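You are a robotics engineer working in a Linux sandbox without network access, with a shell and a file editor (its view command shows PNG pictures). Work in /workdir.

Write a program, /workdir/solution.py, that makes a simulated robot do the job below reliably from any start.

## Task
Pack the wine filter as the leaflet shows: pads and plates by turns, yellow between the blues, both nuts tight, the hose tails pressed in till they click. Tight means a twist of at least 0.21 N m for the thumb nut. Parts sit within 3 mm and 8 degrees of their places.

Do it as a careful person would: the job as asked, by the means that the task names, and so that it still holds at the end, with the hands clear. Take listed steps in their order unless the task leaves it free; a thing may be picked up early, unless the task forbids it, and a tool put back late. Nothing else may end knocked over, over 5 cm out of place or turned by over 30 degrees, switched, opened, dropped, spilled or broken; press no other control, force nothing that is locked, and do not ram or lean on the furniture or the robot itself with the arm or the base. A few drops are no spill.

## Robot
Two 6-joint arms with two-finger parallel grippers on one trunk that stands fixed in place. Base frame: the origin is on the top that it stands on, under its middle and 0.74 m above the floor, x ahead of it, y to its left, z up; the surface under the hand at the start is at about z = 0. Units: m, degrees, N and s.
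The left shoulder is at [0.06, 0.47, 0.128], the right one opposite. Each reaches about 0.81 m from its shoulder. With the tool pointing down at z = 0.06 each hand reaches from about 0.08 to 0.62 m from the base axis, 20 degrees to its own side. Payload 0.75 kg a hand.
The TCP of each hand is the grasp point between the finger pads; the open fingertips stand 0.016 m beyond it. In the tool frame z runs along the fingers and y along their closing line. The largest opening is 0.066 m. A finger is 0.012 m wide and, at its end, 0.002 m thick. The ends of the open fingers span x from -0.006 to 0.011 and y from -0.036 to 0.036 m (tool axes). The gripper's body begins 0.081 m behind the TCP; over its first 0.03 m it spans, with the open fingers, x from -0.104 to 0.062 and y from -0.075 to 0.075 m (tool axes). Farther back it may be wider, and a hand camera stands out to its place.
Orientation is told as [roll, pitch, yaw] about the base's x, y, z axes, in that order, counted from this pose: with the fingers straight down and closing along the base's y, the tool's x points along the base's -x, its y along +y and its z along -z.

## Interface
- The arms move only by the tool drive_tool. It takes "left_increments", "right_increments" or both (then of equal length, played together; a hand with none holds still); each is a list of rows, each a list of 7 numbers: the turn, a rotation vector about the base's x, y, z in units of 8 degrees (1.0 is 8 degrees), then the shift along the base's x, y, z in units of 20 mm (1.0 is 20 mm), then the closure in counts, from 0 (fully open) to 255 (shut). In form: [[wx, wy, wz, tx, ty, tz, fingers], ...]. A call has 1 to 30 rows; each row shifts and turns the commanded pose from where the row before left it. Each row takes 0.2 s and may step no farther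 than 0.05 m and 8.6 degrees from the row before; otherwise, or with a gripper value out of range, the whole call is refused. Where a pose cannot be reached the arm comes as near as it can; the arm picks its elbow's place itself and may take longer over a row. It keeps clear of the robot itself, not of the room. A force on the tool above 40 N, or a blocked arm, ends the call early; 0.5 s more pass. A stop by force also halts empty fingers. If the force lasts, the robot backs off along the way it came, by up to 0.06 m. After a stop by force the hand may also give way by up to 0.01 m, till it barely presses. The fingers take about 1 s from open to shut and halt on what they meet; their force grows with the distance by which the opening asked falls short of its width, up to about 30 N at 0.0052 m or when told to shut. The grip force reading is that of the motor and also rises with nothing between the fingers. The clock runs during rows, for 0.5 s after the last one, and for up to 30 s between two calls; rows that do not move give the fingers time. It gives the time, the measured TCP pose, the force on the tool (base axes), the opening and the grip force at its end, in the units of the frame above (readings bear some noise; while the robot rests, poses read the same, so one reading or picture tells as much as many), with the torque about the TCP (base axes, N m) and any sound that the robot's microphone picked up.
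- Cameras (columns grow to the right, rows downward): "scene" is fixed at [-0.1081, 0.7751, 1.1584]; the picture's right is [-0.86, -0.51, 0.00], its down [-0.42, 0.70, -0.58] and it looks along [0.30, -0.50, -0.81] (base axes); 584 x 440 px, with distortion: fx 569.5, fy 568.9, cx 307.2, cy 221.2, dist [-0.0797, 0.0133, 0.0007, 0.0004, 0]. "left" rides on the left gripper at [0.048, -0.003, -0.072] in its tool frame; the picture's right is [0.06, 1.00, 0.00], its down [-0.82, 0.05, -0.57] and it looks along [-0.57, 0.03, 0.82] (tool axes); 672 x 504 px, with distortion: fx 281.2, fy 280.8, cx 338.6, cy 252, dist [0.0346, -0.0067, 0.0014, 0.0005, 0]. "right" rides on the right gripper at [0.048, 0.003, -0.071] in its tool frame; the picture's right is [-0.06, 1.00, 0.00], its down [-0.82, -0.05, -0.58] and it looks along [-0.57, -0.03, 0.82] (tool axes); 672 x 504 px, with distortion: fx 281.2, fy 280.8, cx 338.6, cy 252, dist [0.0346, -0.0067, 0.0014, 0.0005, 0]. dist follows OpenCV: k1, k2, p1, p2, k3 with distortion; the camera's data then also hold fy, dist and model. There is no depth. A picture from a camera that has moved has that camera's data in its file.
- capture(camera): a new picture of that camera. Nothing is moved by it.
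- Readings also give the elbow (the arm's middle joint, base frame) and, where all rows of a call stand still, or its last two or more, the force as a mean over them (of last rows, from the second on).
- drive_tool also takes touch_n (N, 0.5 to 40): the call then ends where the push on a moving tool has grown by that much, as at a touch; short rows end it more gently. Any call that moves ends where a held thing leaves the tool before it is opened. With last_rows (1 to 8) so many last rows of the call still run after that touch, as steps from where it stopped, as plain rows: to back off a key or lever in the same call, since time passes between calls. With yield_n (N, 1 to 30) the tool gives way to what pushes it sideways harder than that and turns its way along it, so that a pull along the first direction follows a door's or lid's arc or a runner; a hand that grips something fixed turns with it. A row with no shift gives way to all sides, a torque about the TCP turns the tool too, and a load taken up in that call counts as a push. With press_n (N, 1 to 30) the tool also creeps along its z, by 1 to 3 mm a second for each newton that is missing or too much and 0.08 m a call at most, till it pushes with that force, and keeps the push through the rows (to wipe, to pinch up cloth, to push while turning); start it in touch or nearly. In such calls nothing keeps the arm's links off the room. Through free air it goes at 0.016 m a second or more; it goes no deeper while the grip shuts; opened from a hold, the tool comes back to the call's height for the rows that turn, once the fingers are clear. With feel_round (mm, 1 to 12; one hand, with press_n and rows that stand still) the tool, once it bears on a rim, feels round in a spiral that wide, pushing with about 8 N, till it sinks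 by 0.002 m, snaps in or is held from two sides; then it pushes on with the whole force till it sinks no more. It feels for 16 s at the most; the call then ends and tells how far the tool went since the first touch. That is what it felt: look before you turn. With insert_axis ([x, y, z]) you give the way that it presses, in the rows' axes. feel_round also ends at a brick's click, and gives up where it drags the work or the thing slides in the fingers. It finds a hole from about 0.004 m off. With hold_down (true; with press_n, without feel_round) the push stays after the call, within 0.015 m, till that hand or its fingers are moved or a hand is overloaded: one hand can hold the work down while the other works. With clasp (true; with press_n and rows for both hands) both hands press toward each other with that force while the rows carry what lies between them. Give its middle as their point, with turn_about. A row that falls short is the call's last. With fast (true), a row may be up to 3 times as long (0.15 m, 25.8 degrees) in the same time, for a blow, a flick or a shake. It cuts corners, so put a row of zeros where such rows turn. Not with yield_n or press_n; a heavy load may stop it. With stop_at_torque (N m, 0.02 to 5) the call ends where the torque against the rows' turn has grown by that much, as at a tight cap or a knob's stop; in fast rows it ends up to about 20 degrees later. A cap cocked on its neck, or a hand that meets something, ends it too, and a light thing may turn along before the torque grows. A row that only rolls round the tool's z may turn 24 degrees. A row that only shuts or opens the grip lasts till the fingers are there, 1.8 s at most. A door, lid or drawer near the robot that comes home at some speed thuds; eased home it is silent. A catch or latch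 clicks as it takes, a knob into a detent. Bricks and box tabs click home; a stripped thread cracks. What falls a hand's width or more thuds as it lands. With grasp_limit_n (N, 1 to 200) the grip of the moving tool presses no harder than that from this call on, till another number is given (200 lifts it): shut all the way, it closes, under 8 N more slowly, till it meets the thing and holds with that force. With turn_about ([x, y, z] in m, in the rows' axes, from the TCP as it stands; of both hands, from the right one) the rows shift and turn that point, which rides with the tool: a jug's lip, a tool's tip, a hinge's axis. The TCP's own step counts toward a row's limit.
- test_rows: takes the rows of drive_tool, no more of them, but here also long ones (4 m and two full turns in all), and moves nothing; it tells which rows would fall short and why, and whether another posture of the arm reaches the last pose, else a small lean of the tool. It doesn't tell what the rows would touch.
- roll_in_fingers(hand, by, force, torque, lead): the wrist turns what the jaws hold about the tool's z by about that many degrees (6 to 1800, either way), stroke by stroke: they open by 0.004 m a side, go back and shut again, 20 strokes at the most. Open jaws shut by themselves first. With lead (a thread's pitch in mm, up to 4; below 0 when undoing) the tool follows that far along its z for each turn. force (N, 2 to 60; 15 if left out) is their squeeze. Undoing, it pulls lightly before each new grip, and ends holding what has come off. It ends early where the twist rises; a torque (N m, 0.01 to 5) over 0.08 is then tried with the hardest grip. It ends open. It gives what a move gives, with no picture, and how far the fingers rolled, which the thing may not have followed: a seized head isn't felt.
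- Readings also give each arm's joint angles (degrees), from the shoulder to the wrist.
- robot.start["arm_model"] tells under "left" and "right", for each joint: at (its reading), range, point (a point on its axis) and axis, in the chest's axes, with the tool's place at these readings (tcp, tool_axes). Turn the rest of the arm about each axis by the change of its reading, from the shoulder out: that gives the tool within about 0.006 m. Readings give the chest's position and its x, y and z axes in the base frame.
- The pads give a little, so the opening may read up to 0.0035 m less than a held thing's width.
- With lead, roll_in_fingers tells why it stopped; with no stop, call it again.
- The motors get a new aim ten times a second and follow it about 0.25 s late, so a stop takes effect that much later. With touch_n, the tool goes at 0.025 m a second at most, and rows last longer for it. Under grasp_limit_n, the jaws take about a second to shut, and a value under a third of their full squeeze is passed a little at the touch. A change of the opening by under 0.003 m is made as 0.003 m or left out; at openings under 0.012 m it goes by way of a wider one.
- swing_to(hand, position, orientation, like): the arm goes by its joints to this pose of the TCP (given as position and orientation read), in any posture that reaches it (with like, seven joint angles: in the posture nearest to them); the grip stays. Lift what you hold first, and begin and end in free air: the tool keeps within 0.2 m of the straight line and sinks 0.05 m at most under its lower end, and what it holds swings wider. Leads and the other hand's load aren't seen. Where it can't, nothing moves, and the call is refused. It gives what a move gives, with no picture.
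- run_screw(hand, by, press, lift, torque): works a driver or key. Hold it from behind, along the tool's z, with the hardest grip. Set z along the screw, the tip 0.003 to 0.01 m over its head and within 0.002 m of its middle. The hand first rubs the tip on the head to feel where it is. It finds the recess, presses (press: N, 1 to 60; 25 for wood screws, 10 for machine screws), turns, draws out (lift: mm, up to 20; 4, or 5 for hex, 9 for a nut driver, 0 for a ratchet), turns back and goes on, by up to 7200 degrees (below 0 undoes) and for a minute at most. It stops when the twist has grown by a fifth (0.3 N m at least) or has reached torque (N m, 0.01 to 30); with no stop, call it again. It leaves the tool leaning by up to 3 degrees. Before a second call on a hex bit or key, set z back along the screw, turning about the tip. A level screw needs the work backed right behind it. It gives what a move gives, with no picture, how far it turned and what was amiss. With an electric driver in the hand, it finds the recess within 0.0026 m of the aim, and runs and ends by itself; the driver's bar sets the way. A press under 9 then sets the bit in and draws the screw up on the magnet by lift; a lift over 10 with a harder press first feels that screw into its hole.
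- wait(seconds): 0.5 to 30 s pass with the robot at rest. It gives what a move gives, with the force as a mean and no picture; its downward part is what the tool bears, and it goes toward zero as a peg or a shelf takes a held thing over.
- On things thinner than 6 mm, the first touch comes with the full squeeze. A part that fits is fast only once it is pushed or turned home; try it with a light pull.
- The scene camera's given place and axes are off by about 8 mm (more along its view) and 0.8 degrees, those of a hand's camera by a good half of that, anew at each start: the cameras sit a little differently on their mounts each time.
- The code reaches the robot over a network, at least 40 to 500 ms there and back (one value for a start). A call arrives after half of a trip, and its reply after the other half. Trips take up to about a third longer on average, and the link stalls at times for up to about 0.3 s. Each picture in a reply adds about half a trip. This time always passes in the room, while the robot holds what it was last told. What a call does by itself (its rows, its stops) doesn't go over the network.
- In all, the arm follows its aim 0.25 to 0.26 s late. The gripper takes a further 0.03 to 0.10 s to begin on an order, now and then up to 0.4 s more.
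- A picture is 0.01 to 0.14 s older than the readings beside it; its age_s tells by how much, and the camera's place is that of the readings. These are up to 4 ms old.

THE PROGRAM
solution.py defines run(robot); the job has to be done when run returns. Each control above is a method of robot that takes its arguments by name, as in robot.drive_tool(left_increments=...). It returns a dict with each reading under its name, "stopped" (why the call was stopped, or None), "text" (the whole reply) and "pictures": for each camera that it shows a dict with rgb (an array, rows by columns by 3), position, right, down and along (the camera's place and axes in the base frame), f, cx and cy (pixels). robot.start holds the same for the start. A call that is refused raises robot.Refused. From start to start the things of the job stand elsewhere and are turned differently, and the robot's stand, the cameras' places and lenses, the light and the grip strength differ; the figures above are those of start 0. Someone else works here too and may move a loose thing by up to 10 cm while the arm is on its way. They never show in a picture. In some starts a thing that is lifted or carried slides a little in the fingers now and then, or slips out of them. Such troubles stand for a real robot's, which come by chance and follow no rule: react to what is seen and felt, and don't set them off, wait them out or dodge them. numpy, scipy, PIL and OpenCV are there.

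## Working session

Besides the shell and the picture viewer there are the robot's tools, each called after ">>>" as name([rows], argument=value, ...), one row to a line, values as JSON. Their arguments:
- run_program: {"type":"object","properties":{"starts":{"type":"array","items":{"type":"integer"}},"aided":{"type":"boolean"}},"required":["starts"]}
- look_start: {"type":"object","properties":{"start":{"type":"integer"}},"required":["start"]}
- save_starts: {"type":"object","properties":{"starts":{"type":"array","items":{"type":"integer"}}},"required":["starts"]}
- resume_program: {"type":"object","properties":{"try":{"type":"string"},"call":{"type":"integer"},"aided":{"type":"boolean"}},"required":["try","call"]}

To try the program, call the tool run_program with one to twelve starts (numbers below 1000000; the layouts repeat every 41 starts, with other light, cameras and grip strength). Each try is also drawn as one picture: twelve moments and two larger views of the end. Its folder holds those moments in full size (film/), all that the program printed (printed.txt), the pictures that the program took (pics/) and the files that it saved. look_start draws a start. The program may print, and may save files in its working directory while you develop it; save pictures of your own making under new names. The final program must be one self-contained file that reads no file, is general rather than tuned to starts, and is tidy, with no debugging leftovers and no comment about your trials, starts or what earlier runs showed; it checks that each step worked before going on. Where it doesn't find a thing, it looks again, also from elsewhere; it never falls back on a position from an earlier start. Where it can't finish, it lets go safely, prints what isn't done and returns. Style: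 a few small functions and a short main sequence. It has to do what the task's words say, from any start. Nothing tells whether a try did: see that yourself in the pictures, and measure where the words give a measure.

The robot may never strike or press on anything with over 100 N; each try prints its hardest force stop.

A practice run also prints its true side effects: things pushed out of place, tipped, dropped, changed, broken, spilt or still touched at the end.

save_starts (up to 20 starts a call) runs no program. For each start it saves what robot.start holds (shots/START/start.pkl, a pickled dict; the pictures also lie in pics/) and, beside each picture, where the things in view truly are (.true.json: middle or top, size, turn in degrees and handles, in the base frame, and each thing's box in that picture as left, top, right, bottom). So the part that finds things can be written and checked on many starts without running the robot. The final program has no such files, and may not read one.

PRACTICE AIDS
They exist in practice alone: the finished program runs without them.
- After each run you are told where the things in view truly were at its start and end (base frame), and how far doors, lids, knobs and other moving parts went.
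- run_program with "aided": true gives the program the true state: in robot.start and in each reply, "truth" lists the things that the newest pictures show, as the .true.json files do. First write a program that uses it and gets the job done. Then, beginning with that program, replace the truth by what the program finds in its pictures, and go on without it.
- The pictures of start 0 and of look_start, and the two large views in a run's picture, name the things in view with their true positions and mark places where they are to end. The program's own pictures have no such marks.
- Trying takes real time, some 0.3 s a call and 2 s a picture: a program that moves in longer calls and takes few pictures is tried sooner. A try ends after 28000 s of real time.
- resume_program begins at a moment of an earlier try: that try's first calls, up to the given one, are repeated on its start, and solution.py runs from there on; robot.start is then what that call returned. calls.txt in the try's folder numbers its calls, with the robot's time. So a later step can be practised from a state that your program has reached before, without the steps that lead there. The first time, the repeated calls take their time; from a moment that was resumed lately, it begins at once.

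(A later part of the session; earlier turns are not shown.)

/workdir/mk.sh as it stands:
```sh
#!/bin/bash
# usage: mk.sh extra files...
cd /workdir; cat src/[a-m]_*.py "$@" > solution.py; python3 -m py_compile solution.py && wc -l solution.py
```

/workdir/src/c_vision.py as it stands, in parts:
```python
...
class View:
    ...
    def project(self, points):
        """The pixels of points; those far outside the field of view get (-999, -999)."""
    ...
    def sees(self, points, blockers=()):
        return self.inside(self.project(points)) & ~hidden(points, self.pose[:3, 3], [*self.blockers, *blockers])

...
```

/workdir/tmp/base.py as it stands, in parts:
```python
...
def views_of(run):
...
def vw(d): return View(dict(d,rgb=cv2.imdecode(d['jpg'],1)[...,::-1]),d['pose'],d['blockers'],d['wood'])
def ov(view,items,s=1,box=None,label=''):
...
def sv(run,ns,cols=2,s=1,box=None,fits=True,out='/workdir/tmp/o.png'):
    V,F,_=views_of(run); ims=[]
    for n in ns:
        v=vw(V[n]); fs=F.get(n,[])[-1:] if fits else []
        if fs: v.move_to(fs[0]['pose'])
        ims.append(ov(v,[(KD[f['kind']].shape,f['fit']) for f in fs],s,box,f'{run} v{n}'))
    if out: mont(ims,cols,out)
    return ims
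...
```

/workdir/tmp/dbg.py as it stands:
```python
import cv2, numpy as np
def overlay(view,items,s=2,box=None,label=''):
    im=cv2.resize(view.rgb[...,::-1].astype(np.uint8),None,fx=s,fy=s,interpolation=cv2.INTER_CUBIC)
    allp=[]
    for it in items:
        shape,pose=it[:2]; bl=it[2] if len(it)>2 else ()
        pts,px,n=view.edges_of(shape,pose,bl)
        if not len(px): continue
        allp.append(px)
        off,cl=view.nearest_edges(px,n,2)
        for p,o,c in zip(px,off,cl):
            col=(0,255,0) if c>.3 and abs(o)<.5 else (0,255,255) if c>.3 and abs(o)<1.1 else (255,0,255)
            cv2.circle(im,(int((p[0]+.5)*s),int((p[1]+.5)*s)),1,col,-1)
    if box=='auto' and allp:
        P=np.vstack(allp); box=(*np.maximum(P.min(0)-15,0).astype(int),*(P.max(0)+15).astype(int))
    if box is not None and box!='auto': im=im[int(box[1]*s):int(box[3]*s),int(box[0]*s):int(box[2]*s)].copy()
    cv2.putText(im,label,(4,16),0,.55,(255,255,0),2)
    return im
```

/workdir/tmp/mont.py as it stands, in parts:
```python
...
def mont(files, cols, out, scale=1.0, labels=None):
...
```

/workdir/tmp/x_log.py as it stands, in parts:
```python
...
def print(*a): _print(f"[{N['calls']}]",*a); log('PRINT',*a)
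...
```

```bash
cd /workdir && cat tmp/x_log.py tmp/base.py; ls runs | tail -15; grep -n -i -E "nut|Trouble" runs/025_start28/log.txt | head -60
```

```text
# ================= development logging
import pickle, time, sys
np.set_printoptions(suppress=True,precision=2,linewidth=170)
def fmt(t): return '['+' '.join(f'{v:.1f}' for v in t[:3]/DEG)+' | '+' '.join(f'{v:.1f}' for v in t[3:]/MM)+']'
def pf(p): return f'({p[0,3]/MM:.1f} {p[1,3]/MM:.1f} {p[2,3]/MM:.1f} h{heading(p)/DEG:.0f} t{tilt(p)/DEG:.1f})'
LOG=open('log.txt','w'); N=dict(calls=0,t=0,views=0); BENCH=[]
def log(*a): _print(f"{N['calls']:4d} {N['t']:6.0f}",*a,file=LOG,flush=True)
_print=print
def print(*a): _print(f"[{N['calls']}]",*a); log('PRINT',*a)
class Spy:
    def __init__(s,r): s.r=r; s.start=r.start; s.Refused=r.Refused
    def __getattr__(s,name):
        def call(**kw):
            rep=getattr(s.r,name)(**kw); N['calls']+=1; N['t']=rep.get('time_s',N['t'])
            if rep.get('stopped') or rep.get('heard'): log('  REPLY',rep.get('stopped'),'heard',rep.get('heard'))
            if rep.get('heard') and 'snap' not in str(rep['heard']): print('heard',rep['heard'])
            N['truth']=rep.get('truth') or N.get('truth')
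            return rep
        return call
def wrap(owner,name,after=None,before=None):
    f=owner[name] if isinstance(owner,dict) else getattr(owner,name)
    @functools.wraps(f)
    def g(*a,**k):
        if before: before(*a,**k)
        r=f(*a,**k)
        if after: after(r,*a,**k)
        return r
    owner.__setitem__(name,g) if isinstance(owner,dict) else setattr(owner,name,g)
    return g
import os; os.makedirs('v',exist_ok=True)
VF=open('views.pk','wb')
def _look(v,arm):
    v.n=N['views']; N['views']+=1
    pickle.dump(('view',v.n,dict(jpg=cv2.imencode('.jpg',v.rgb.astype(np.uint8)[...,::-1],[1,93])[1],f=v.focal[0],fy=v.focal[1],cx=v.centre[0],cy=v.centre[1],dist=v.dist,pose=v.pose,blockers=v.blockers,wood=v.wood,tool=arm.pose,mount=arm.mount,side=arm.side,truth=N.get('truth'),call=N['calls'])),VF); VF.flush()
wrap(Arm,'look',_look)
def _fit(r,view,shape,guess,spread):
    k=next((k for k in KINDS if k.shape is shape),None)
    if k and hasattr(view,'n'):
        who=sys._getframe(2).f_code.co_name; who=sys._getframe(3).f_code.co_name if who in('identify','<genexpr>') else who
        if who=='locate': return
        log(f'  v{view.n}',who,k.name.split()[-1],pf(r.pose),'d',fmt(twist(guess,r.pose)),f's{r.support:.2f} n{r.count:.0f}')
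        pickle.dump(('fit',view.n,dict(kind=k.name,fit=r.pose,guess=guess,spread=spread,pose=view.pose,who=who,support=r.support)),VF)
G=globals(); wrap(G,'fit',_fit)
def _locate(r,view,k,guess,least):
    if r:
        log(f'  v{view.n} search',k.name.split()[-1],pf(r.pose),'d',fmt(twist(guess,r.pose)),f's{r.support:.2f} n{r.count:.0f}')
        pickle.dump(('fit',view.n,dict(kind=k.name,fit=r.pose,guess=guess,spread=ROUGH,pose=view.pose,who='search',support=r.support)),VF)
wrap(G,'locate',_locate)
def _plan(r): log('  plan',r.arm.side,'lean',round(np.arctan2(-r.grip[0,2],-r.grip[2,2])/DEG),'x',round(r.grip[0,3]/MM),pf(r.place),pf(r.goal))
wrap(G,'pick',before=lambda b,k,p:_plan(p)); wrap(G,'take_hold',lambda r,*a:_plan(r))
wrap(Bench,'calibrate',lambda r,b,a:log('  errors',a.side,a.errors[:9]/DEG,a.errors[9:12]/MM,pf(a.stand),'filter',pf(b.filter)))
wrap(Arm,'roll',lambda r,a,d,s,**k:log(f'  roll {d:.0f} j6 {a.joints[5]/DEG:.0f} m {a.moment[2]:.2f} f',a.force,f'w{a.width:.1f}',pf(a.pose)) if a.closure==255 else 0)
wrap(Arm,'wiggle_to',lambda r,a,p:log('  wiggled',fmt(twist(p,a.pose)),a.force))
wrap(Arm,'settle',lambda r,a,p,t:log('  UNSETTLED',fmt(twist(p,a.pose)),a.force) if (abs(twist(p,a.pose))>t).any() else 0)
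wrap(Arm,'open_to',lambda r,a,w,f=0:log(f'  shut {a.width:.1f}',a.force) if w==0 else 0)
wrap(G,'pick',lambda r,b,k,p:log('  picked',fmt(twist(inv(p.grip),r))))
def snapshot(b,i):
    pickle.dump(('state',N['calls'],dict(step=i,filter=b.filter,obstacles=b.obstacles,arm=b.arms.index(b.arm),arms=[{k:(tuple(v) if isinstance(v,Linkage) else v) for k,v in a.__dict__.items() if k!='robot'} for a in b.arms])),VF); VF.flush()
def _step(i,f):
    @functools.wraps(f)
    def g(b,s): log('STEP',i,f.__name__,s.kind.name,s.x,f'real {time.time()-T0:.0f}'); snapshot(b,i); return f(b,s)
    return g
T0=time.time()
STEPS=[(_step(i,f),s) for i,(f,s) in enumerate(STEPS)]
_run=run
def run(robot): _run(Spy(robot))
import sys,time,glob,os; sys.path.insert(0,'/workdir/tmp')
from lib import *
from mont import *
from dbg import *
exec(compile(''.join(open(f).read() for f in sorted(glob.glob('/workdir/src/[a-m]_*.py'))),'src','exec'))
np.set_printoptions(suppress=True,precision=2,linewidth=160)
def load(run):
    V=[]
    for f in sorted(glob.glob(f'/workdir/runs/{run}/views*.pkl'),key=lambda f:int(f.split('views')[-1][:-4])): V+=pickle.load(open(f,'rb'))
    return V
def view_of(d): return View(dict(d,rgb=cv2.imdecode(d['png'],1)),d['pose'],d['blockers'])
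KD={k.name:k for k in KINDS}
def show(d,s=1,box=None,label=''):
    v=view_of(d); sh=KD[d['kind']].shape if 'kind' in d else FILTER.shape if 'top' in d else None
    return overlay(v,[(sh,d['fit'])] if sh and d.get('fit') is not None else [],s,box,label+' '+d['tag'])
def scan(V,make,values,sp=None):
    sp=doubt(1,1,2,2) if sp is None else sp
    vs=[view_of(d) for d in V]
    print(' '.join(f'{x:g}:{np.mean([refine([v],make(x),d["fit"],d["fit"],sp,reaches=(3,2,2,2)).support for v,d in zip(vs,V)]):.3f}' for x in values))
def scan_fixed(V,make,values):
    vs=[view_of(d) for d in V]; o=[]
    for x in values:
        m=[matches([v],make(x),d['fit'],2,()) for v,d in zip(vs,V)]
        off=np.concatenate([a[1] for a in m]); cl=np.concatenate([a[2] for a in m])
        o.append(f'{x:g}:{np.mean(np.minimum(2*cl,1)*np.exp(-off**2)):.2f}')
    print(*o)
def optimise(V,make,p,names,rounds=4,sp=None):
    """Gauss-Newton on shape parameters with free pose per view"""
    sp=doubt(2,2,5,5) if sp is None else sp
    vs=[view_of(d) if 'png' in d else d['view'] for d in V]; poses=[d['fit'] for d in V]; p=dict(p)
    for it in range(rounds):
        H=np.eye(len(names))/3**2; g=np.zeros(len(names)); sup=[]
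        S=make(**p); Sd=[make(**{**p,n:p[n]+1e-3}) for n in names]
        for i,v in enumerate(vs):
            f=refine([v],S,poses[i],poses[i],sp,reaches=(3,2,2)); poses[i]=T=f.pose; sup.append(f.support)
            eye=carry(inv(T),v.pose[:3,3]); E=S.outline(eye); pts=carry(T,E[:,:3]); seen=v.sees(pts,S.solids_at(T))
            P,px,n=v.edges_of(S,T); off,cl=v.nearest_edges(px,n,3 if it<2 else 2); A=v.slopes(P,n,T[:3,3])
            B=np.array([((v.project(carry(T,s.outline(eye)[:,:3]))[seen]-px)*n).sum(1)/1e-3 if len(s.outline(eye))==len(E) else 0*off for s in Sd]).T
            w=cl/(1+(off/(2 if it<2 else 1))**2)**2
            Hi=inv((A.T*w)@A+np.diag(sp**-2.)); C=(B.T*w)@A
            H+=(B.T*w)@B-C@Hi@C.T; g+=(B.T*w)@off-C@Hi@((A.T*w)@off)
        d=np.linalg.solve(H,g)
        for n,x in zip(names,d): p[n]+=x
        print(round(np.mean(sup),3),{n:round(float(p[n]),2) for n in names})
    print('sd',np.sqrt(np.diag(inv(H)))); return p,poses

class Fake:
    def __init__(s,start): s.start=start
def start_views(n):
    S=pickle.load(open(f'/workdir/shots/{n}/start.pkl','rb')); out=[]; th={}
    for c in('scene','left','right'):
        for t in json.load(open(f'/workdir/shots/{n}/pics/000_{c}.true.json'))['things']: th[t['name'],tuple(t['centre'])]=t
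    for h in('left','right'):
        p=S['pictures'][h]; out.append(View(p,camera_pose(p),finger_bodies(66).solids_at(Tread(S,h))))
    return out,list(th.values()),S
def tpose(t): return level(*t['centre'][:2],t['foot_top_z'][0],t['yaw']*DEG)

def views_of(run):
    V={};F={};S=[]; f=open(f'/workdir/runs/{run}/views.pk','rb')
    while True:
        try: t,n,d=pickle.load(f)
        except Exception: break
        if t=='view': V[n]=d
        elif t=='fit': F.setdefault(n,[]).append(d)
        else: S.append((n,d))
    return V,F,S
def vw(d): return View(dict(d,rgb=cv2.imdecode(d['jpg'],1)[...,::-1]),d['pose'],d['blockers'],d['wood'])
def ov(view,items,s=1,box=None,label=''):
    im=cv2.resize(view.rgb[...,::-1].astype(np.uint8),None,fx=s,fy=s,interpolation=cv2.INTER_CUBIC)
    for shape,pose in items:
        pts,px,n=view.edges_of(shape,pose)
        if not len(px): continue
        off,cl=view.nearest_edges(px,n,2)
        for p,o,c in zip(px,off,cl):
            cv2.circle(im,(int((p[0]+.5)*s),int((p[1]+.5)*s)),1,(0,255,0) if c>.3 and abs(o)<.5 else (0,255,255) if c>.3 and abs(o)<1.1 else (255,0,255),-1)
    if box is not None: im=im[int(box[1]*s):int(box[3]*s),int(box[0]*s):int(box[2]*s)].copy()
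    cv2.putText(im,label,(4,16),0,.55,(255,255,0),2); return im
def sv(run,ns,cols=2,s=1,box=None,fits=True,out='/workdir/tmp/o.png'):
    V,F,_=views_of(run); ims=[]
    for n in ns:
        v=vw(V[n]); fs=F.get(n,[])[-1:] if fits else []
        if fs: v.move_to(fs[0]['pose'])
        ims.append(ov(v,[(KD[f['kind']].shape,f['fit']) for f in fs],s,box,f'{run} v{n}'))
    if out: mont(ims,cols,out)
    return ims
def restore(b,st):
    b.filter,b.obstacles=st['filter'],st['obstacles']
    for a,d in zip(b.arms,st['arms']): a.__dict__.update({k:Linkage(*v) if k in('told','true') else v for k,v in d.items()})
024_start6
024_start7
024_start9
025_start11
025_start14
025_start16
025_start17
025_start19
025_start20
025_start22
025_start25
025_start26
025_start27
025_start28
025_start7
161: 291    547 STEP 10 put_on thumb nut 72 real 478
162: 291    547   v66 search nut (253.3 85.5 7.7 h0 t0.6) d [0.0 -0.6 0.1 | 1.3 3.5 -3.3] s0.89 n89
164: 295    557   v72 pick nut (257.0 86.7 5.3 h0 t1.4) d [-1.0 -1.0 0.0 | 3.7 1.2 -2.4] s0.85 n83
165: 297    559   v73 pick nut (256.9 86.8 5.8 h0 t0.1) d [-0.1 -0.1 0.0 | -0.1 0.1 0.5] s0.71 n69
167: 300    563 PRINT thumb nut: the hand did not get down to it
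168: 304    570   v74 search nut (253.8 86.3 8.2 h-0 t0.7) d [-0.4 -0.5 -0.0 | 1.8 0.3 -2.8] s0.78 n76
169: 306    574   v75 search nut (255.3 85.7 5.1 h0 t1.3) d [-0.4 -0.5 0.0 | 1.5 -0.6 -3.2] s0.86 n84
171: 309    577   v76 pick nut (257.7 85.7 4.7 h0 t1.5) d [-0.7 -1.4 0.0 | 2.4 0.0 -0.3] s0.85 n84
172: 311    579   v77 pick nut (257.1 85.8 6.0 h0 t0.1) d [0.0 -0.1 0.0 | -0.6 0.1 1.2] s0.73 n71
174: 313    582 PRINT thumb nut: the hand did not get down to it
175: 317    589   v78 search nut (255.5 85.4 4.7 h0 t1.8) d [-0.3 -1.8 0.0 | 1.5 -0.6 -6.3] s0.88 n86
177: 320    594   v79 pick nut (258.4 84.4 4.6 h0 t1.5) d [-0.2 -1.5 0.0 | 3.0 -1.1 -0.1] s0.84 n84
178: 322    596   v80 pick nut (258.0 84.1 6.0 h0 t0.1) d [-0.1 -0.1 0.0 | -0.5 -0.3 1.4] s0.71 n70
180: 325    600 PRINT thumb nut: the hand did not get down to it
181: 329    608   v81 search nut (255.9 83.7 6.1 h-0 t1.0) d [-0.4 -0.9 -0.0 | 1.9 -0.3 -4.9] s0.88 n86
183: 332    613   v82 pick nut (258.8 83.4 5.2 h15 t0.8) d [0.3 -0.8 0.0 | 2.9 -0.3 -0.9] s0.89 n87
184: 334    615   v83 pick nut (258.2 83.1 6.6 h15 t0.0) d [0.0 -0.0 0.0 | -0.5 -0.3 1.4] s0.82 n80
186: 337    619 PRINT thumb nut: the hand did not get down to it
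187: 341    626   v84 search nut (255.6 82.1 6.2 h0 t1.2) d [-0.7 1.0 0.0 | 1.6 0.1 -4.8] s0.84 n83
189: 345    639   v85 pick nut (256.4 79.1 7.5 h0 t1.1) d [-0.1 -1.1 0.0 | 0.8 -2.9 1.3] s0.86 n84
190: 347    641   v86 pick nut (256.0 79.1 7.7 h0 t0.1) d [0.0 -0.1 0.0 | -0.4 -0.0 0.3] s0.81 n79
193: 356    653   v87 in_hand nut (2.0 -0.0 17.0 h0 t167.9) d [-0.1 -0.2 0.0 | -0.5 -1.1 0.4] s0.79 n58
194: 356    653   v87 in_hand nut (1.5 -0.0 17.5 h0 t169.0) d [-0.1 -1.3 0.0 | -1.0 -1.1 0.8] s0.84 n61
196: 361    663   v88 in_hand nut (1.9 -0.0 17.1 h0 t168.1) d [-0.0 -0.2 0.0 | -0.1 -0.0 0.1] s0.82 n60
197: 361    663   v88 in_hand nut (1.5 -0.0 17.4 h0 t169.0) d [-0.0 -1.1 0.0 | -0.4 -0.0 0.4] s0.86 n63
198: 364    666   v89 sighted nut (337.4 44.4 93.2 h86 t0.1) d [0.1 -0.1 -0.0 | -0.3 -0.1 -0.8] s0.80 n78
199: 364    666 STEP 11 run_down thumb nut 72 real 583
201: 370    681   v90 grip_nut nut (337.6 45.8 92.9 h86 t0.0) d [-0.0 -0.0 -0.0 | -0.1 1.3 -1.1] s0.79 n78
204: 378    702   v91 grip_nut nut (337.2 46.0 92.0 h86 t0.0) d [0.0 -0.0 0.0 | -0.5 1.5 -0.9] s0.78 n77
208: 387    720   v92 grip_nut nut (337.5 45.5 91.0 h86 t0.0) d [0.0 -0.0 0.0 | -0.2 1.0 -1.0] s0.71 n69
211: 396    740   v93 grip_nut nut (337.3 45.4 89.7 h86 t0.0) d [-0.0 -0.0 -0.0 | -0.4 0.9 -1.2] s0.78 n67
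215: 404    760   v94 grip_nut nut (337.6 45.9 89.1 h86 t0.0) d [-0.0 0.0 -0.0 | -0.1 1.4 -0.7] s0.75 n74
219: 413    779   v95 grip_nut nut (337.5 45.4 88.7 h86 t0.1) d [-0.0 -0.0 0.0 | -0.2 0.9 -0.4] s0.72 n70
223: 421    796   v96 grip_nut nut (337.3 45.6 87.3 h86 t0.0) d [-0.0 0.0 -0.0 | -0.4 1.1 -1.4] s0.69 n68
226: 429    813   v97 grip_nut nut (337.5 45.7 85.8 h86 t0.0) d [-0.0 0.0 -0.0 | -0.2 1.2 -1.5] s0.65 n57
231: 442    832 STEP 12 put_on thumb nut -72 real 920
232: 442    832   v84 search nut (201.0 -166.7 4.1 h0 t0.4) d [-0.3 0.1 0.0 | -1.0 -8.7 -6.9] s0.85 n85
234: 446    842   v98 pick nut (201.8 -165.1 8.2 h0 t1.3) d [1.2 -0.5 0.0 | 0.8 1.6 4.1] s0.89 n86
235: 448    843   v99 pick nut (201.6 -165.5 8.8 h0 t0.1) d [0.1 -0.1 0.0 | -0.2 -0.4 0.5] s0.81 n78
238: 454    853   v100 in_hand nut (0.5 -0.0 16.9 h0 t179.9) d [0.0 -0.1 -0.0 | 0.1 0.1 0.1] s0.79 n56
239: 454    853   v100 in_hand nut (0.3 -0.0 17.0 h0 t179.4) d [-0.0 -0.7 -0.0 | -0.1 0.1 0.2] s0.79 n56
241: 463    867   v101 in_hand nut (0.4 -0.1 17.1 h0 t179.9) d [-0.0 -0.1 -0.0 | -0.1 -0.0 0.2] s0.78 n56
242: 463    867   v101 in_hand nut (0.2 -0.1 17.2 h0 t179.3) d [-0.0 -0.7 -0.0 | -0.3 -0.1 0.2] s0.79 n56
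243: 466    870   v102 sighted nut (328.9 -99.1 94.1 h86 t0.1) d [-0.1 -0.1 0.0 | 0.0 0.1 0.1] s0.78 n76
244: 466    870 STEP 13 run_down thumb nut -72 real 953
246: 471    877   v103 grip_nut nut (328.8 -99.2 94.0 h86 t0.0) d [0.0 -0.0 0.0 | -0.0 0.0 -0.0] s0.74 n71
249: 480    897   v104 grip_nut nut (329.0 -99.0 93.3 h86 t0.0) d [0.0 -0.0 -0.0 | 0.1 0.2 -0.7] s0.73 n71
252: 489    915   v105 grip_nut nut (329.0 -99.3 91.9 h86 t0.0) d [0.0 0.0 0.0 | 0.2 -0.0 -1.4] s0.74 n72
255: 498    933   v106 grip_nut nut (329.0 -99.3 90.8 h86 t0.0) d [0.0 0.0 0.0 | 0.1 -0.1 -1.1] s0.75 n73
258: 506    951   v107 grip_nut nut (328.7 -99.2 89.6 h86 t0.0) d [-0.0 0.0 -0.0 | -0.2 0.0 -1.2] s0.71 n69
261: 515    972   v108 grip_nut nut (328.7 -99.2 88.5 h86 t0.0) d [-0.0 0.0 0.0 | -0.2 0.0 -1.1] s0.63 n61
264: 524    992   v109 grip_nut nut (328.9 -99.2 88.0 h86 t0.0) d [-0.0 -0.0 -0.0 | 0.1 0.1 -0.5] s0.66 n64
268: 531   1007 STEP 14 tighten thumb nut -72 real 1073
270: 536   1013   v110 grip_nut nut (328.7 -98.7 86.2 h86 t0.0) d [0.0 -0.0 0.0 | -0.1 0.5 0.2] s0.72 n70
284: 552   1034 PRINT thumb nut: tight at 0.34 N m
285: 554   1037 STEP 15 tighten thumb nut 72 real 1140
287: 560   1049   v111 grip_nut nut (337.3 45.7 85.6 h86 t0.0) d [-0.0 0.0 -0.0 | -0.5 1.2 -0.4] s0.70 n68
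317: 592   1092 PRINT thumb nut: tight at 0.39 N m
```

```bash
cd /workdir && export OMP_NUM_THREADS=1; sed -n 161,192p runs/025_start28/log.txt; sed -n 285,318p runs/025_start28/log.txt | cut -c1-100; python3 - <<'E'
exec(open('tmp/base.py').read())
sv('025_start28',[72,73,74,86],2,1)
E
```

```text
 291    547 STEP 10 put_on thumb nut 72 real 478
 291    547   v66 search nut (253.3 85.5 7.7 h0 t0.6) d [0.0 -0.6 0.1 | 1.3 3.5 -3.3] s0.89 n89
 291    547   plan left lean -12 x -2 (253.3 85.5 7.7 h0 t0.0) (337.7 44.5 97.4 h-0 t0.0)
 295    557   v72 pick nut (257.0 86.7 5.3 h0 t1.4) d [-1.0 -1.0 0.0 | 3.7 1.2 -2.4] s0.85 n83
 297    559   v73 pick nut (256.9 86.8 5.8 h0 t0.1) d [-0.1 -0.1 0.0 | -0.1 0.1 0.5] s0.71 n69
 300    563   UNSETTLED [-0.7 -0.4 -0.5 | 0.5 -1.6 8.1] [-2.3  4.2 24. ]
 300    563 PRINT thumb nut: the hand did not get down to it
 304    570   v74 search nut (253.8 86.3 8.2 h-0 t0.7) d [-0.4 -0.5 -0.0 | 1.8 0.3 -2.8] s0.78 n76
 306    574   v75 search nut (255.3 85.7 5.1 h0 t1.3) d [-0.4 -0.5 0.0 | 1.5 -0.6 -3.2] s0.86 n84
 306    574   plan left lean -12 x -2 (255.3 85.7 5.1 h0 t0.0) (337.7 44.5 97.4 h-0 t0.0)
 309    577   v76 pick nut (257.7 85.7 4.7 h0 t1.5) d [-0.7 -1.4 0.0 | 2.4 0.0 -0.3] s0.85 n84
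 311    579   v77 pick nut (257.1 85.8 6.0 h0 t0.1) d [0.0 -0.1 0.0 | -0.6 0.1 1.2] s0.73 n71
 313    582   UNSETTLED [-0.6 -0.5 -0.0 | 1.4 -1.5 7.8] [-4.   7.7 23. ]
 313    582 PRINT thumb nut: the hand did not get down to it
 317    589   v78 search nut (255.5 85.4 4.7 h0 t1.8) d [-0.3 -1.8 0.0 | 1.5 -0.6 -6.3] s0.88 n86
 317    589   plan left lean -12 x -2 (255.5 85.4 4.7 h0 t0.0) (337.7 44.5 97.4 h-0 t0.0)
 320    594   v79 pick nut (258.4 84.4 4.6 h0 t1.5) d [-0.2 -1.5 0.0 | 3.0 -1.1 -0.1] s0.84 n84
 322    596   v80 pick nut (258.0 84.1 6.0 h0 t0.1) d [-0.1 -0.1 0.0 | -0.5 -0.3 1.4] s0.71 n70
 325    600   UNSETTLED [-0.7 -0.8 -0.2 | 0.3 -2.1 7.9] [-2.1  4.4 20.7]
 325    600 PRINT thumb nut: the hand did not get down to it
 329    608   v81 search nut (255.9 83.7 6.1 h-0 t1.0) d [-0.4 -0.9 -0.0 | 1.9 -0.3 -4.9] s0.88 n86
 329    608   plan left lean -12 x -2 (255.9 83.7 6.1 h15 t0.0) (337.7 44.5 97.4 h-0 t0.0)
 332    613   v82 pick nut (258.8 83.4 5.2 h15 t0.8) d [0.3 -0.8 0.0 | 2.9 -0.3 -0.9] s0.89 n87
 334    615   v83 pick nut (258.2 83.1 6.6 h15 t0.0) d [0.0 -0.0 0.0 | -0.5 -0.3 1.4] s0.82 n80
 337    619   UNSETTLED [-0.5 -0.4 -0.2 | 0.1 -1.6 7.5] [-4.   6.2 23.2]
 337    619 PRINT thumb nut: the hand did not get down to it
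 341    626   v84 search nut (255.6 82.1 6.2 h0 t1.2) d [-0.7 1.0 0.0 | 1.6 0.1 -4.8] s0.84 n83
 341    626   plan right lean -12 x -2 (255.6 82.1 6.2 h0 t0.0) (337.7 44.5 97.4 h15 t0.0)
 345    639   v85 pick nut (256.4 79.1 7.5 h0 t1.1) d [-0.1 -1.1 0.0 | 0.8 -2.9 1.3] s0.86 n84
 347    641   v86 pick nut (256.0 79.1 7.7 h0 t0.1) d [0.0 -0.1 0.0 | -0.4 -0.0 0.3] s0.81 n79
 353    649   shut 28.8 [1.9 8.8 8.2]
 353    649   picked [-0.1 0.3 0.3 | 1.0 1.1 -1.2]
 554   1037 STEP 15 tighten thumb nut 72 real 1140
 557   1047   plan left lean 0 x 0 (337.7 44.5 86.0 h-0 t0.0) (337.7 44.5 86.0 h-0 t0.0)
 560   1049   v111 grip_nut nut (337.3 45.7 85.6 h86 t0.0) d [-0.0 0.0 -0.0 | -0.5 1.2 -0.4] s0.70 n
 563   1053   shut 28.8 [-0.2  0.4  4.1]
 565   1056   roll 10 j6 20 m 0.08 f [-4.1  6.9  0.5] w28.8 (337.4 45.8 105.8 h-35 t179.9)
 566   1057   roll 10 j6 11 m 0.11 f [ 1.1 -1.3  3.2] w28.8 (337.5 45.9 105.7 h-45 t179.9)
 567   1059   roll 10 j6 1 m 0.09 f [ 0.5 -0.3  0.1] w28.8 (337.5 45.9 105.7 h-55 t179.9)
 568   1060   roll 10 j6 -9 m 0.11 f [ 0.  -0.2  5.5] w28.8 (337.6 45.9 105.6 h-65 t179.7)
 569   1062   roll 10 j6 -19 m 0.13 f [-0.9 -0.6  1.5] w28.8 (337.7 46.0 105.6 h-75 t179.6)
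 570   1063   roll 10 j6 -29 m 0.16 f [-0.1  0.5  3.1] w28.8 (337.8 46.0 105.7 h-85 t179.3)
 571   1065   roll 10 j6 -39 m 0.19 f [-7.3  9.9 -0.5] w28.8 (337.9 46.0 105.7 h-94 t179.3)
 572   1066   roll 5 j6 -44 m 0.16 f [-4.7  5.1  0.1] w28.8 (337.9 46.0 105.8 h-99 t179.1)
 573   1068   roll 10 j6 -54 m 0.22 f [-5.6  6.5 -0.2] w28.8 (338.1 45.9 105.6 h-109 t178.9)
 574   1069   roll 5 j6 -59 m 0.24 f [-1.   0.6  0.8] w28.8 (338.2 45.9 105.6 h-114 t178.8)
 575   1070   roll 5 j6 -64 m 0.26 f [-0.9  2.2 -0.8] w28.8 (338.2 45.9 105.6 h-119 t178.8)
 576   1071   roll 5 j6 -69 m 0.23 f [-0.4 -0.1 -0.3] w28.8 (338.3 45.9 105.6 h-124 t178.9)
 577   1072   roll 5 j6 -74 m 0.22 f [-0.5  0.8  0. ] w28.8 (338.3 45.8 105.6 h-129 t178.8)
 578   1074   roll 5 j6 -79 m 0.23 f [-4.8  6.8  0.7] w28.8 (338.4 45.8 105.6 h-134 t178.7)
 579   1075   roll 5 j6 -84 m 0.25 f [-0.3  0.7  3.7] w28.8 (338.5 45.8 105.7 h-139 t178.3)
 580   1076   roll 5 j6 -89 m 0.23 f [-1.6  4.  -1.4] w28.8 (338.5 45.8 105.7 h-144 t178.3)
 581   1078   roll 5 j6 -94 m 0.20 f [-1.5  3.3  0.3] w28.8 (338.6 45.8 105.6 h-149 t178.3)
 582   1079   roll 5 j6 -99 m 0.24 f [-1.5  2.7 -0.9] w28.8 (338.8 45.8 105.6 h-154 t178.3)
 583   1080   roll 5 j6 -104 m 0.28 f [ 1.3 -1.  -0.1] w28.8 (338.9 45.8 105.5 h-159 t178.4)
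 584   1082   roll 5 j6 -109 m 0.24 f [-5.7  8.2 -2. ] w28.8 (339.1 45.6 105.5 h-164 t178.1)
 585   1083   roll 5 j6 -114 m 0.18 f [-2.9  3.2 -2.2] w28.6 (339.7 45.7 105.6 h-169 t178.1)
 586   1084   roll 5 j6 -120 m 0.19 f [ 0.   1.  -2.5] w28.2 (341.1 45.7 105.6 h-174 t178.2)
 587   1085   roll 5 j6 -124 m 0.22 f [-2.4  3.6 -1.4] w28.2 (340.2 45.4 105.4 h-179 t178.1)
 588   1087   roll 5 j6 -129 m 0.30 f [ 1.8 -2.1  5. ] w28.2 (339.7 45.3 105.5 h176 t177.9)
 589   1088   roll 5 j6 -134 m 0.27 f [ 1.4 -3.4  7.1] w28.2 (339.3 45.2 105.6 h171 t177.9)
 590   1089   roll 5 j6 -139 m 0.27 f [ 0.6 -1.8  5.1] w28.2 (339.2 45.2 105.6 h167 t177.8)
 591   1091   roll 5 j6 -144 m 0.36 f [-2.5  1.3  2.1] w28.2 (339.0 45.1 105.7 h162 t177.8)
 592   1092   roll 5 j6 -148 m 0.54 f [-2.7  4.   1.4] w28.4 (338.4 45.4 105.8 h158 t177.5)
 592   1092 PRINT thumb nut: tight at 0.39 N m
 594   1095 STEP 16 put_on hose tail 24 real 1370
```

View /workdir/tmp/o.png

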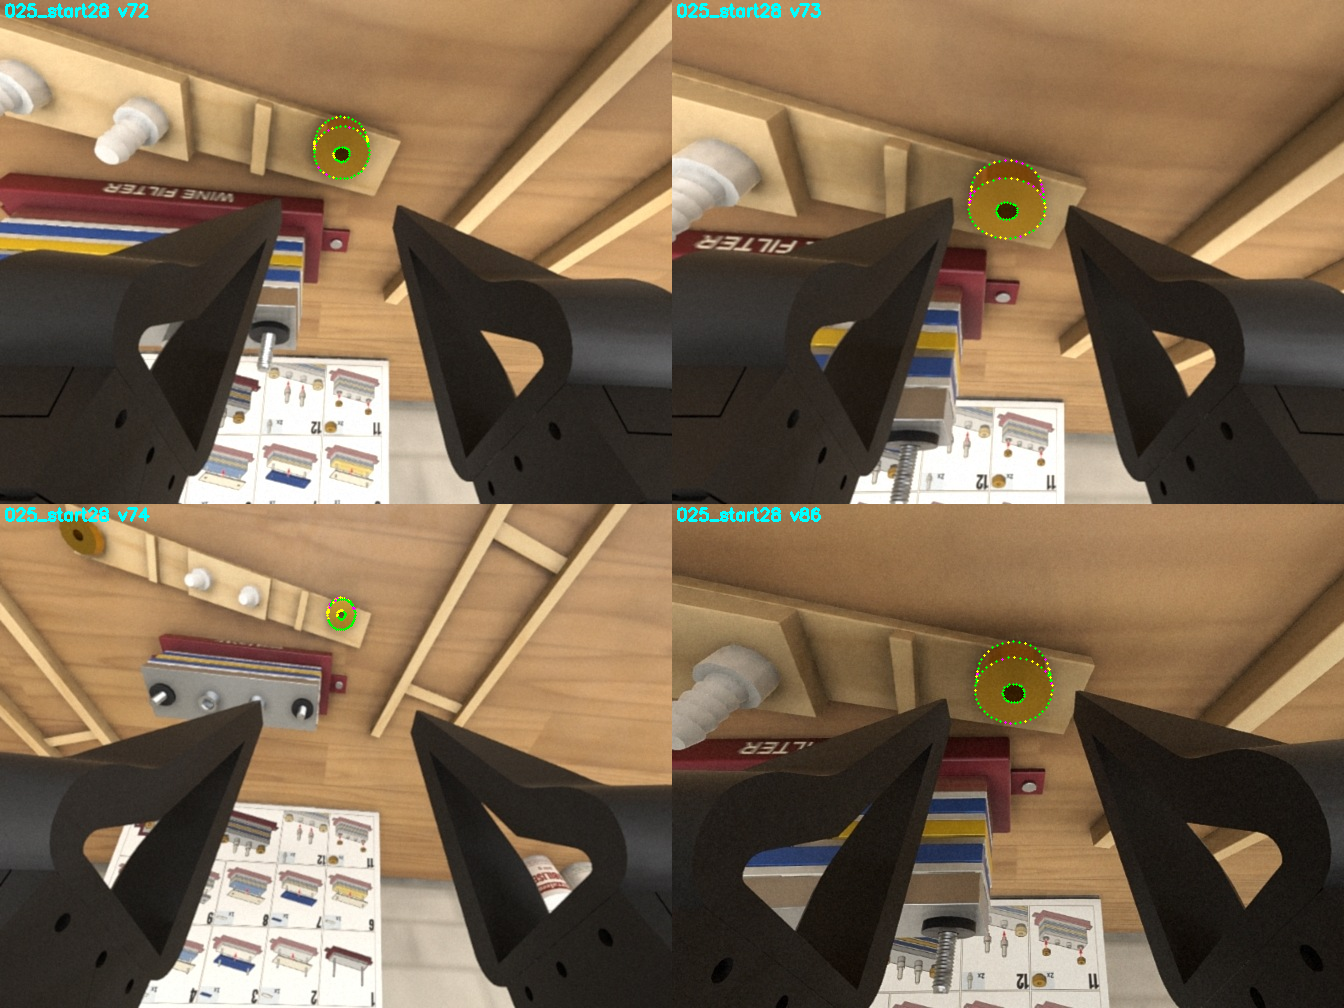

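```bash
cd /workdir && sed -n 296,303p runs/025_start28/calls.txt | cut -c1-200; cat > solution.py <<'E'
def run(robot):
    print(robot.start["text"][:1500])
    for c in ("left", "scene", "right"):
        robot.capture(camera=c)
    robot.drive_tool(right_increments=[[0.5,0,0,0,0.6,-0.3,0]]*10)
    robot.capture(camera="right")
E
```

```text
296 558.8 s drive_tool
297 558.9 s capture
298 560.1 s drive_tool
299 561.8 s drive_tool
300 562.9 s drive_tool
301 565.2 s drive_tool
302 567.7 s drive_tool
303 570.0 s drive_tool
```

>>> resume_program(try="025_start28", call=300)

```text
start 28: the program ran to its end; ended at 567 s after 5 calls; force stops 0; side effects: wf block is still touched; picture: runs/026_start28/film.png
truly, at the start (base frame, m): filter pad middle [0.152, 0.284, 0.018], turned -110.0 degrees; blue filter plate middle [0.225, -0.346, 0.02], turned -77.0 degrees; filter pad middle [0.234, 0.255, 0.018], turned -110.0 degrees; yellow filter plate middle [0.395, -0.308, 0.02], turned -77.0 degrees; filter pad middle [0.316, 0.226, 0.018], turned -110.0 degrees; blue filter plate middle [0.31, -0.327, 0.02], turned -77.0 degrees; filter pad middle [0.398, 0.196, 0.018], turned -110.0 degrees; pressure plate middle [0.48, -0.288, 0.028], turned -77.0 degrees; thick washer middle [0.255, 0.039, 0.018], turned -105.0 degrees; thick washer middle [0.216, -0.108, 0.018], turned -105.0 degrees; thumb nut middle [0.255, 0.083, 0.016], turned -124.0 degrees; hose tail middle [0.241, -0.011, 0.033], turned -105.0 degrees; thumb nut middle [0.201, -0.164, 0.016], turned -105.0 degrees; hose tail middle [0.229, -0.057, 0.033], turned -105.0 degrees; fittings block middle [0.235, -0.034, 0.01], turned -105.0 degrees; plate rest middle [0.353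, -0.317, 0.008], turned -77.0 degrees
truly, at the end (base frame, m): filter pad middle [0.334, -0.029, 0.032], turned 86.0 degrees; blue filter plate middle [0.334, -0.029, 0.038], turned -94.0 degrees; filter pad middle [0.335, -0.029, 0.044], turned -94.0 degrees; yellow filter plate middle [0.334, -0.028, 0.05], turned -94.0 degrees; filter pad middle [0.335, -0.028, 0.056], turned -94.0 degrees; blue filter plate middle [0.334, -0.029, 0.062], turned -94.0 degrees; filter pad middle [0.334, -0.028, 0.068], turned -94.0 degrees; pressure plate middle [0.335, -0.029, 0.082], turned -94.0 degrees; thick washer middle [0.33, -0.101, 0.084], turned -109.0 degrees; thick washer middle [0.34, 0.043, 0.084], turned -94.0 degrees; thumb nut middle [0.256, 0.082, 0.016], turned -124.0 degrees; hose tail middle [0.242, -0.012, 0.033], turned -105.0 degrees; thumb nut middle [0.201, -0.165, 0.016], turned -105.0 degrees; hose tail middle [0.23, -0.059, 0.033], turned -105.0 degrees; fittings block middle [0.236, -0.036, 0.01], turned -105.0 degrees; pad rest middle [0.275, 0.24, 0.008], turned -110.0 degrees
time_s: 562.9
left_position: [0.2578, 0.0845, 0.0251]
left_orientation: [0.4, -11.5, -0.7]
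left_wrist_force: [-3.5, 3.6, 24.7]
left_moment: [0.19, 0.33, -0.02]
left_grip_width: 0.0425
left_grip_force: 0.1
left_joint angles: [67.7, 21.7, 0.0, 101.5, -13.3, 53.4, 74.7]
left_elbow: [0.1229, 0.3161, 0.3851]
right_position: [0.2708, -0.3793, 0.2047]
right_orientation: [-0.6, -2.9, 0.8]
right_wrist_force: [4.9, 2.5, -0.1]
right_moment: [-0.03, -0.24, 0.01]
right_grip_width: 0.0381
right_grip_force: 0.1
right_joint angles: [24.7, -26.1, 0.0, 119.8, -1.7, 83.8, 24.0]
right_elbow: [-0.0109, -0.503, 0.424]
left joints allow a turn about the tool's z of: [250.0, -100.0]
chest position: [-0.0001, 0.0, 0.1279]
chest axes: [[1.0, 0.0, 0.0002], [0.0, 1.0, 0.0001], [-0.0002, -0.0001, 1.0]]
```

```bash
cd /workdir && ls runs/026_start28/pics runs/026_start28/film; python3 - <<'E'
import cv2,glob,numpy as np
f=sorted(glob.glob('runs/026_start28/pics/*.png')); print(f)
im=[cv2.resize(cv2.imread(x),(672,504)) for x in f][-4:]
cv2.imwrite('tmp/o.png',np.vstack([np.hstack(im[:2]),np.hstack(im[2:])]))
E
```

```text
runs/026_start28/film:
00_0s.png
01_26s.png
02_52s.png
03_80s.png
04_110s.png
05_143s.png
06_193s.png
07_245s.png
08_304s.png
09_391s.png
10_490s.png
11_567s.png

runs/026_start28/pics:
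345_left.json
345_left.png
346_scene.json
346_scene.png
347_right.json
347_right.png
349_right.json
349_right.png
['runs/026_start28/pics/345_left.png', 'runs/026_start28/pics/346_scene.png', 'runs/026_start28/pics/347_right.png', 'runs/026_start28/pics/349_right.png']
```

View /workdir/tmp/o.png

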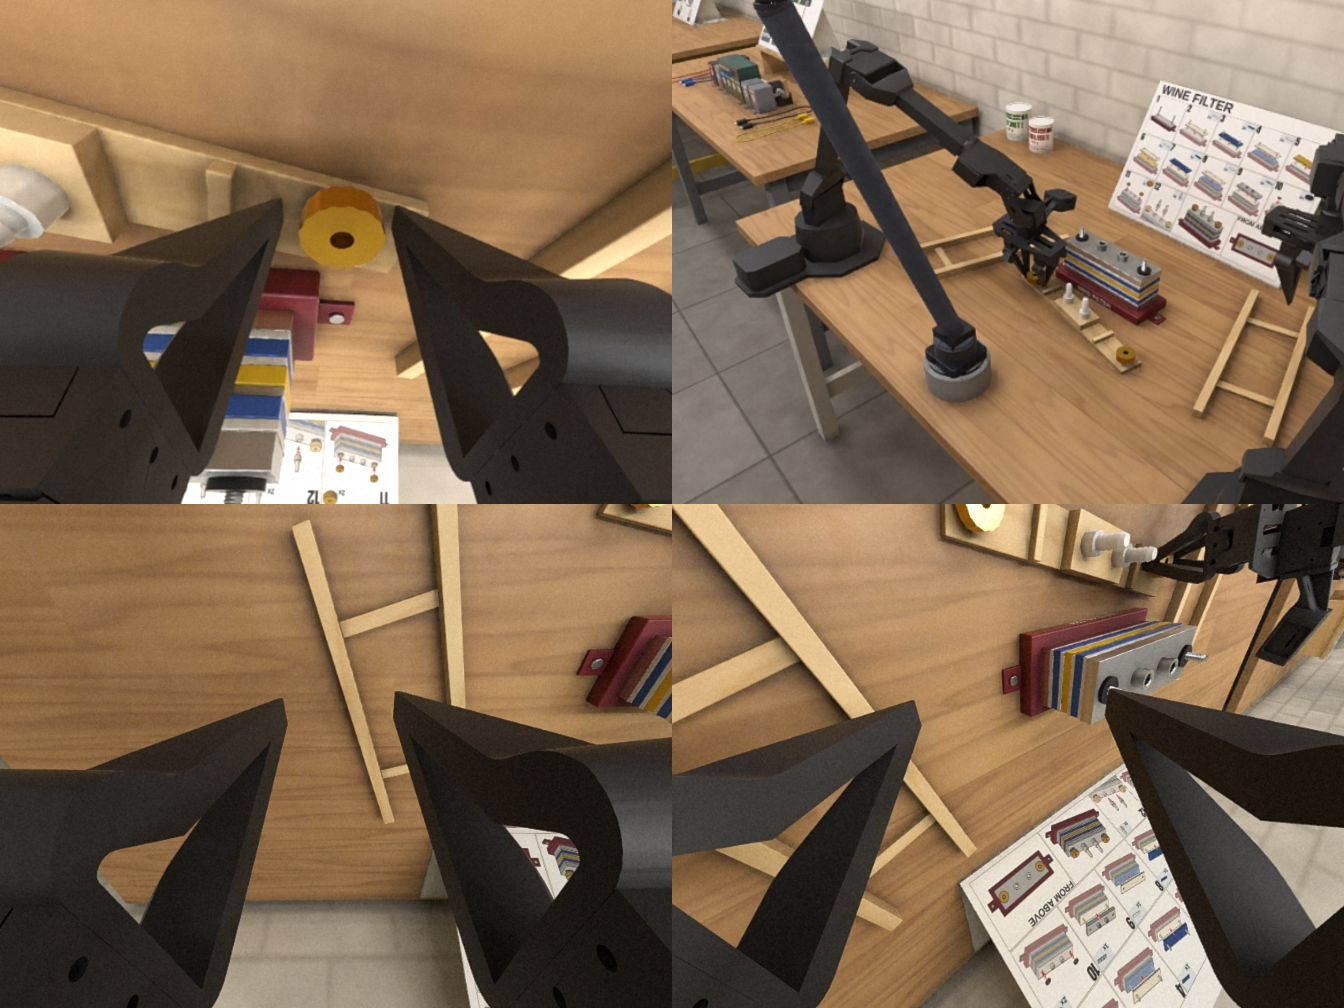

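```bash
cd /workdir && ./mk.sh tmp/x_log.py; export OMP_NUM_THREADS=1; python3 - <<'E'
exec(open('tmp/base.py').read())
V,F,S=views_of('025_start28')
ims=[cv2.resize(cv2.imread('runs/026_start28/pics/345_left.png')[150:318,240:464],None,fx=3,fy=3,interpolation=cv2.INTER_CUBIC)]
for n in range(112,max(V)+1):
    v=vw(V[n]); p=v.project(np.array([[0.262,0.088,0.01]]))[0]
    if v.sees(np.array([[0.262,0.088,0.01]]))[0] and 56<p[0]<616 and 42<p[1]<462:
        print(n,p); x,y=int(p[0]),int(p[1]); ims.append(ov(v,[],6,(x-56,y-42,x+56,y+42),str(n)))
mont(ims[:4],2,'tmp/o.png')
E
```

```text
1137 solution.py
112 [516.85 179.11]
113 [499.39 159.07]
114 [552.22 191.6 ]
121 [461.89 118.06]
122 [590.53 191.27]
123 [569.97 138.9 ]
```

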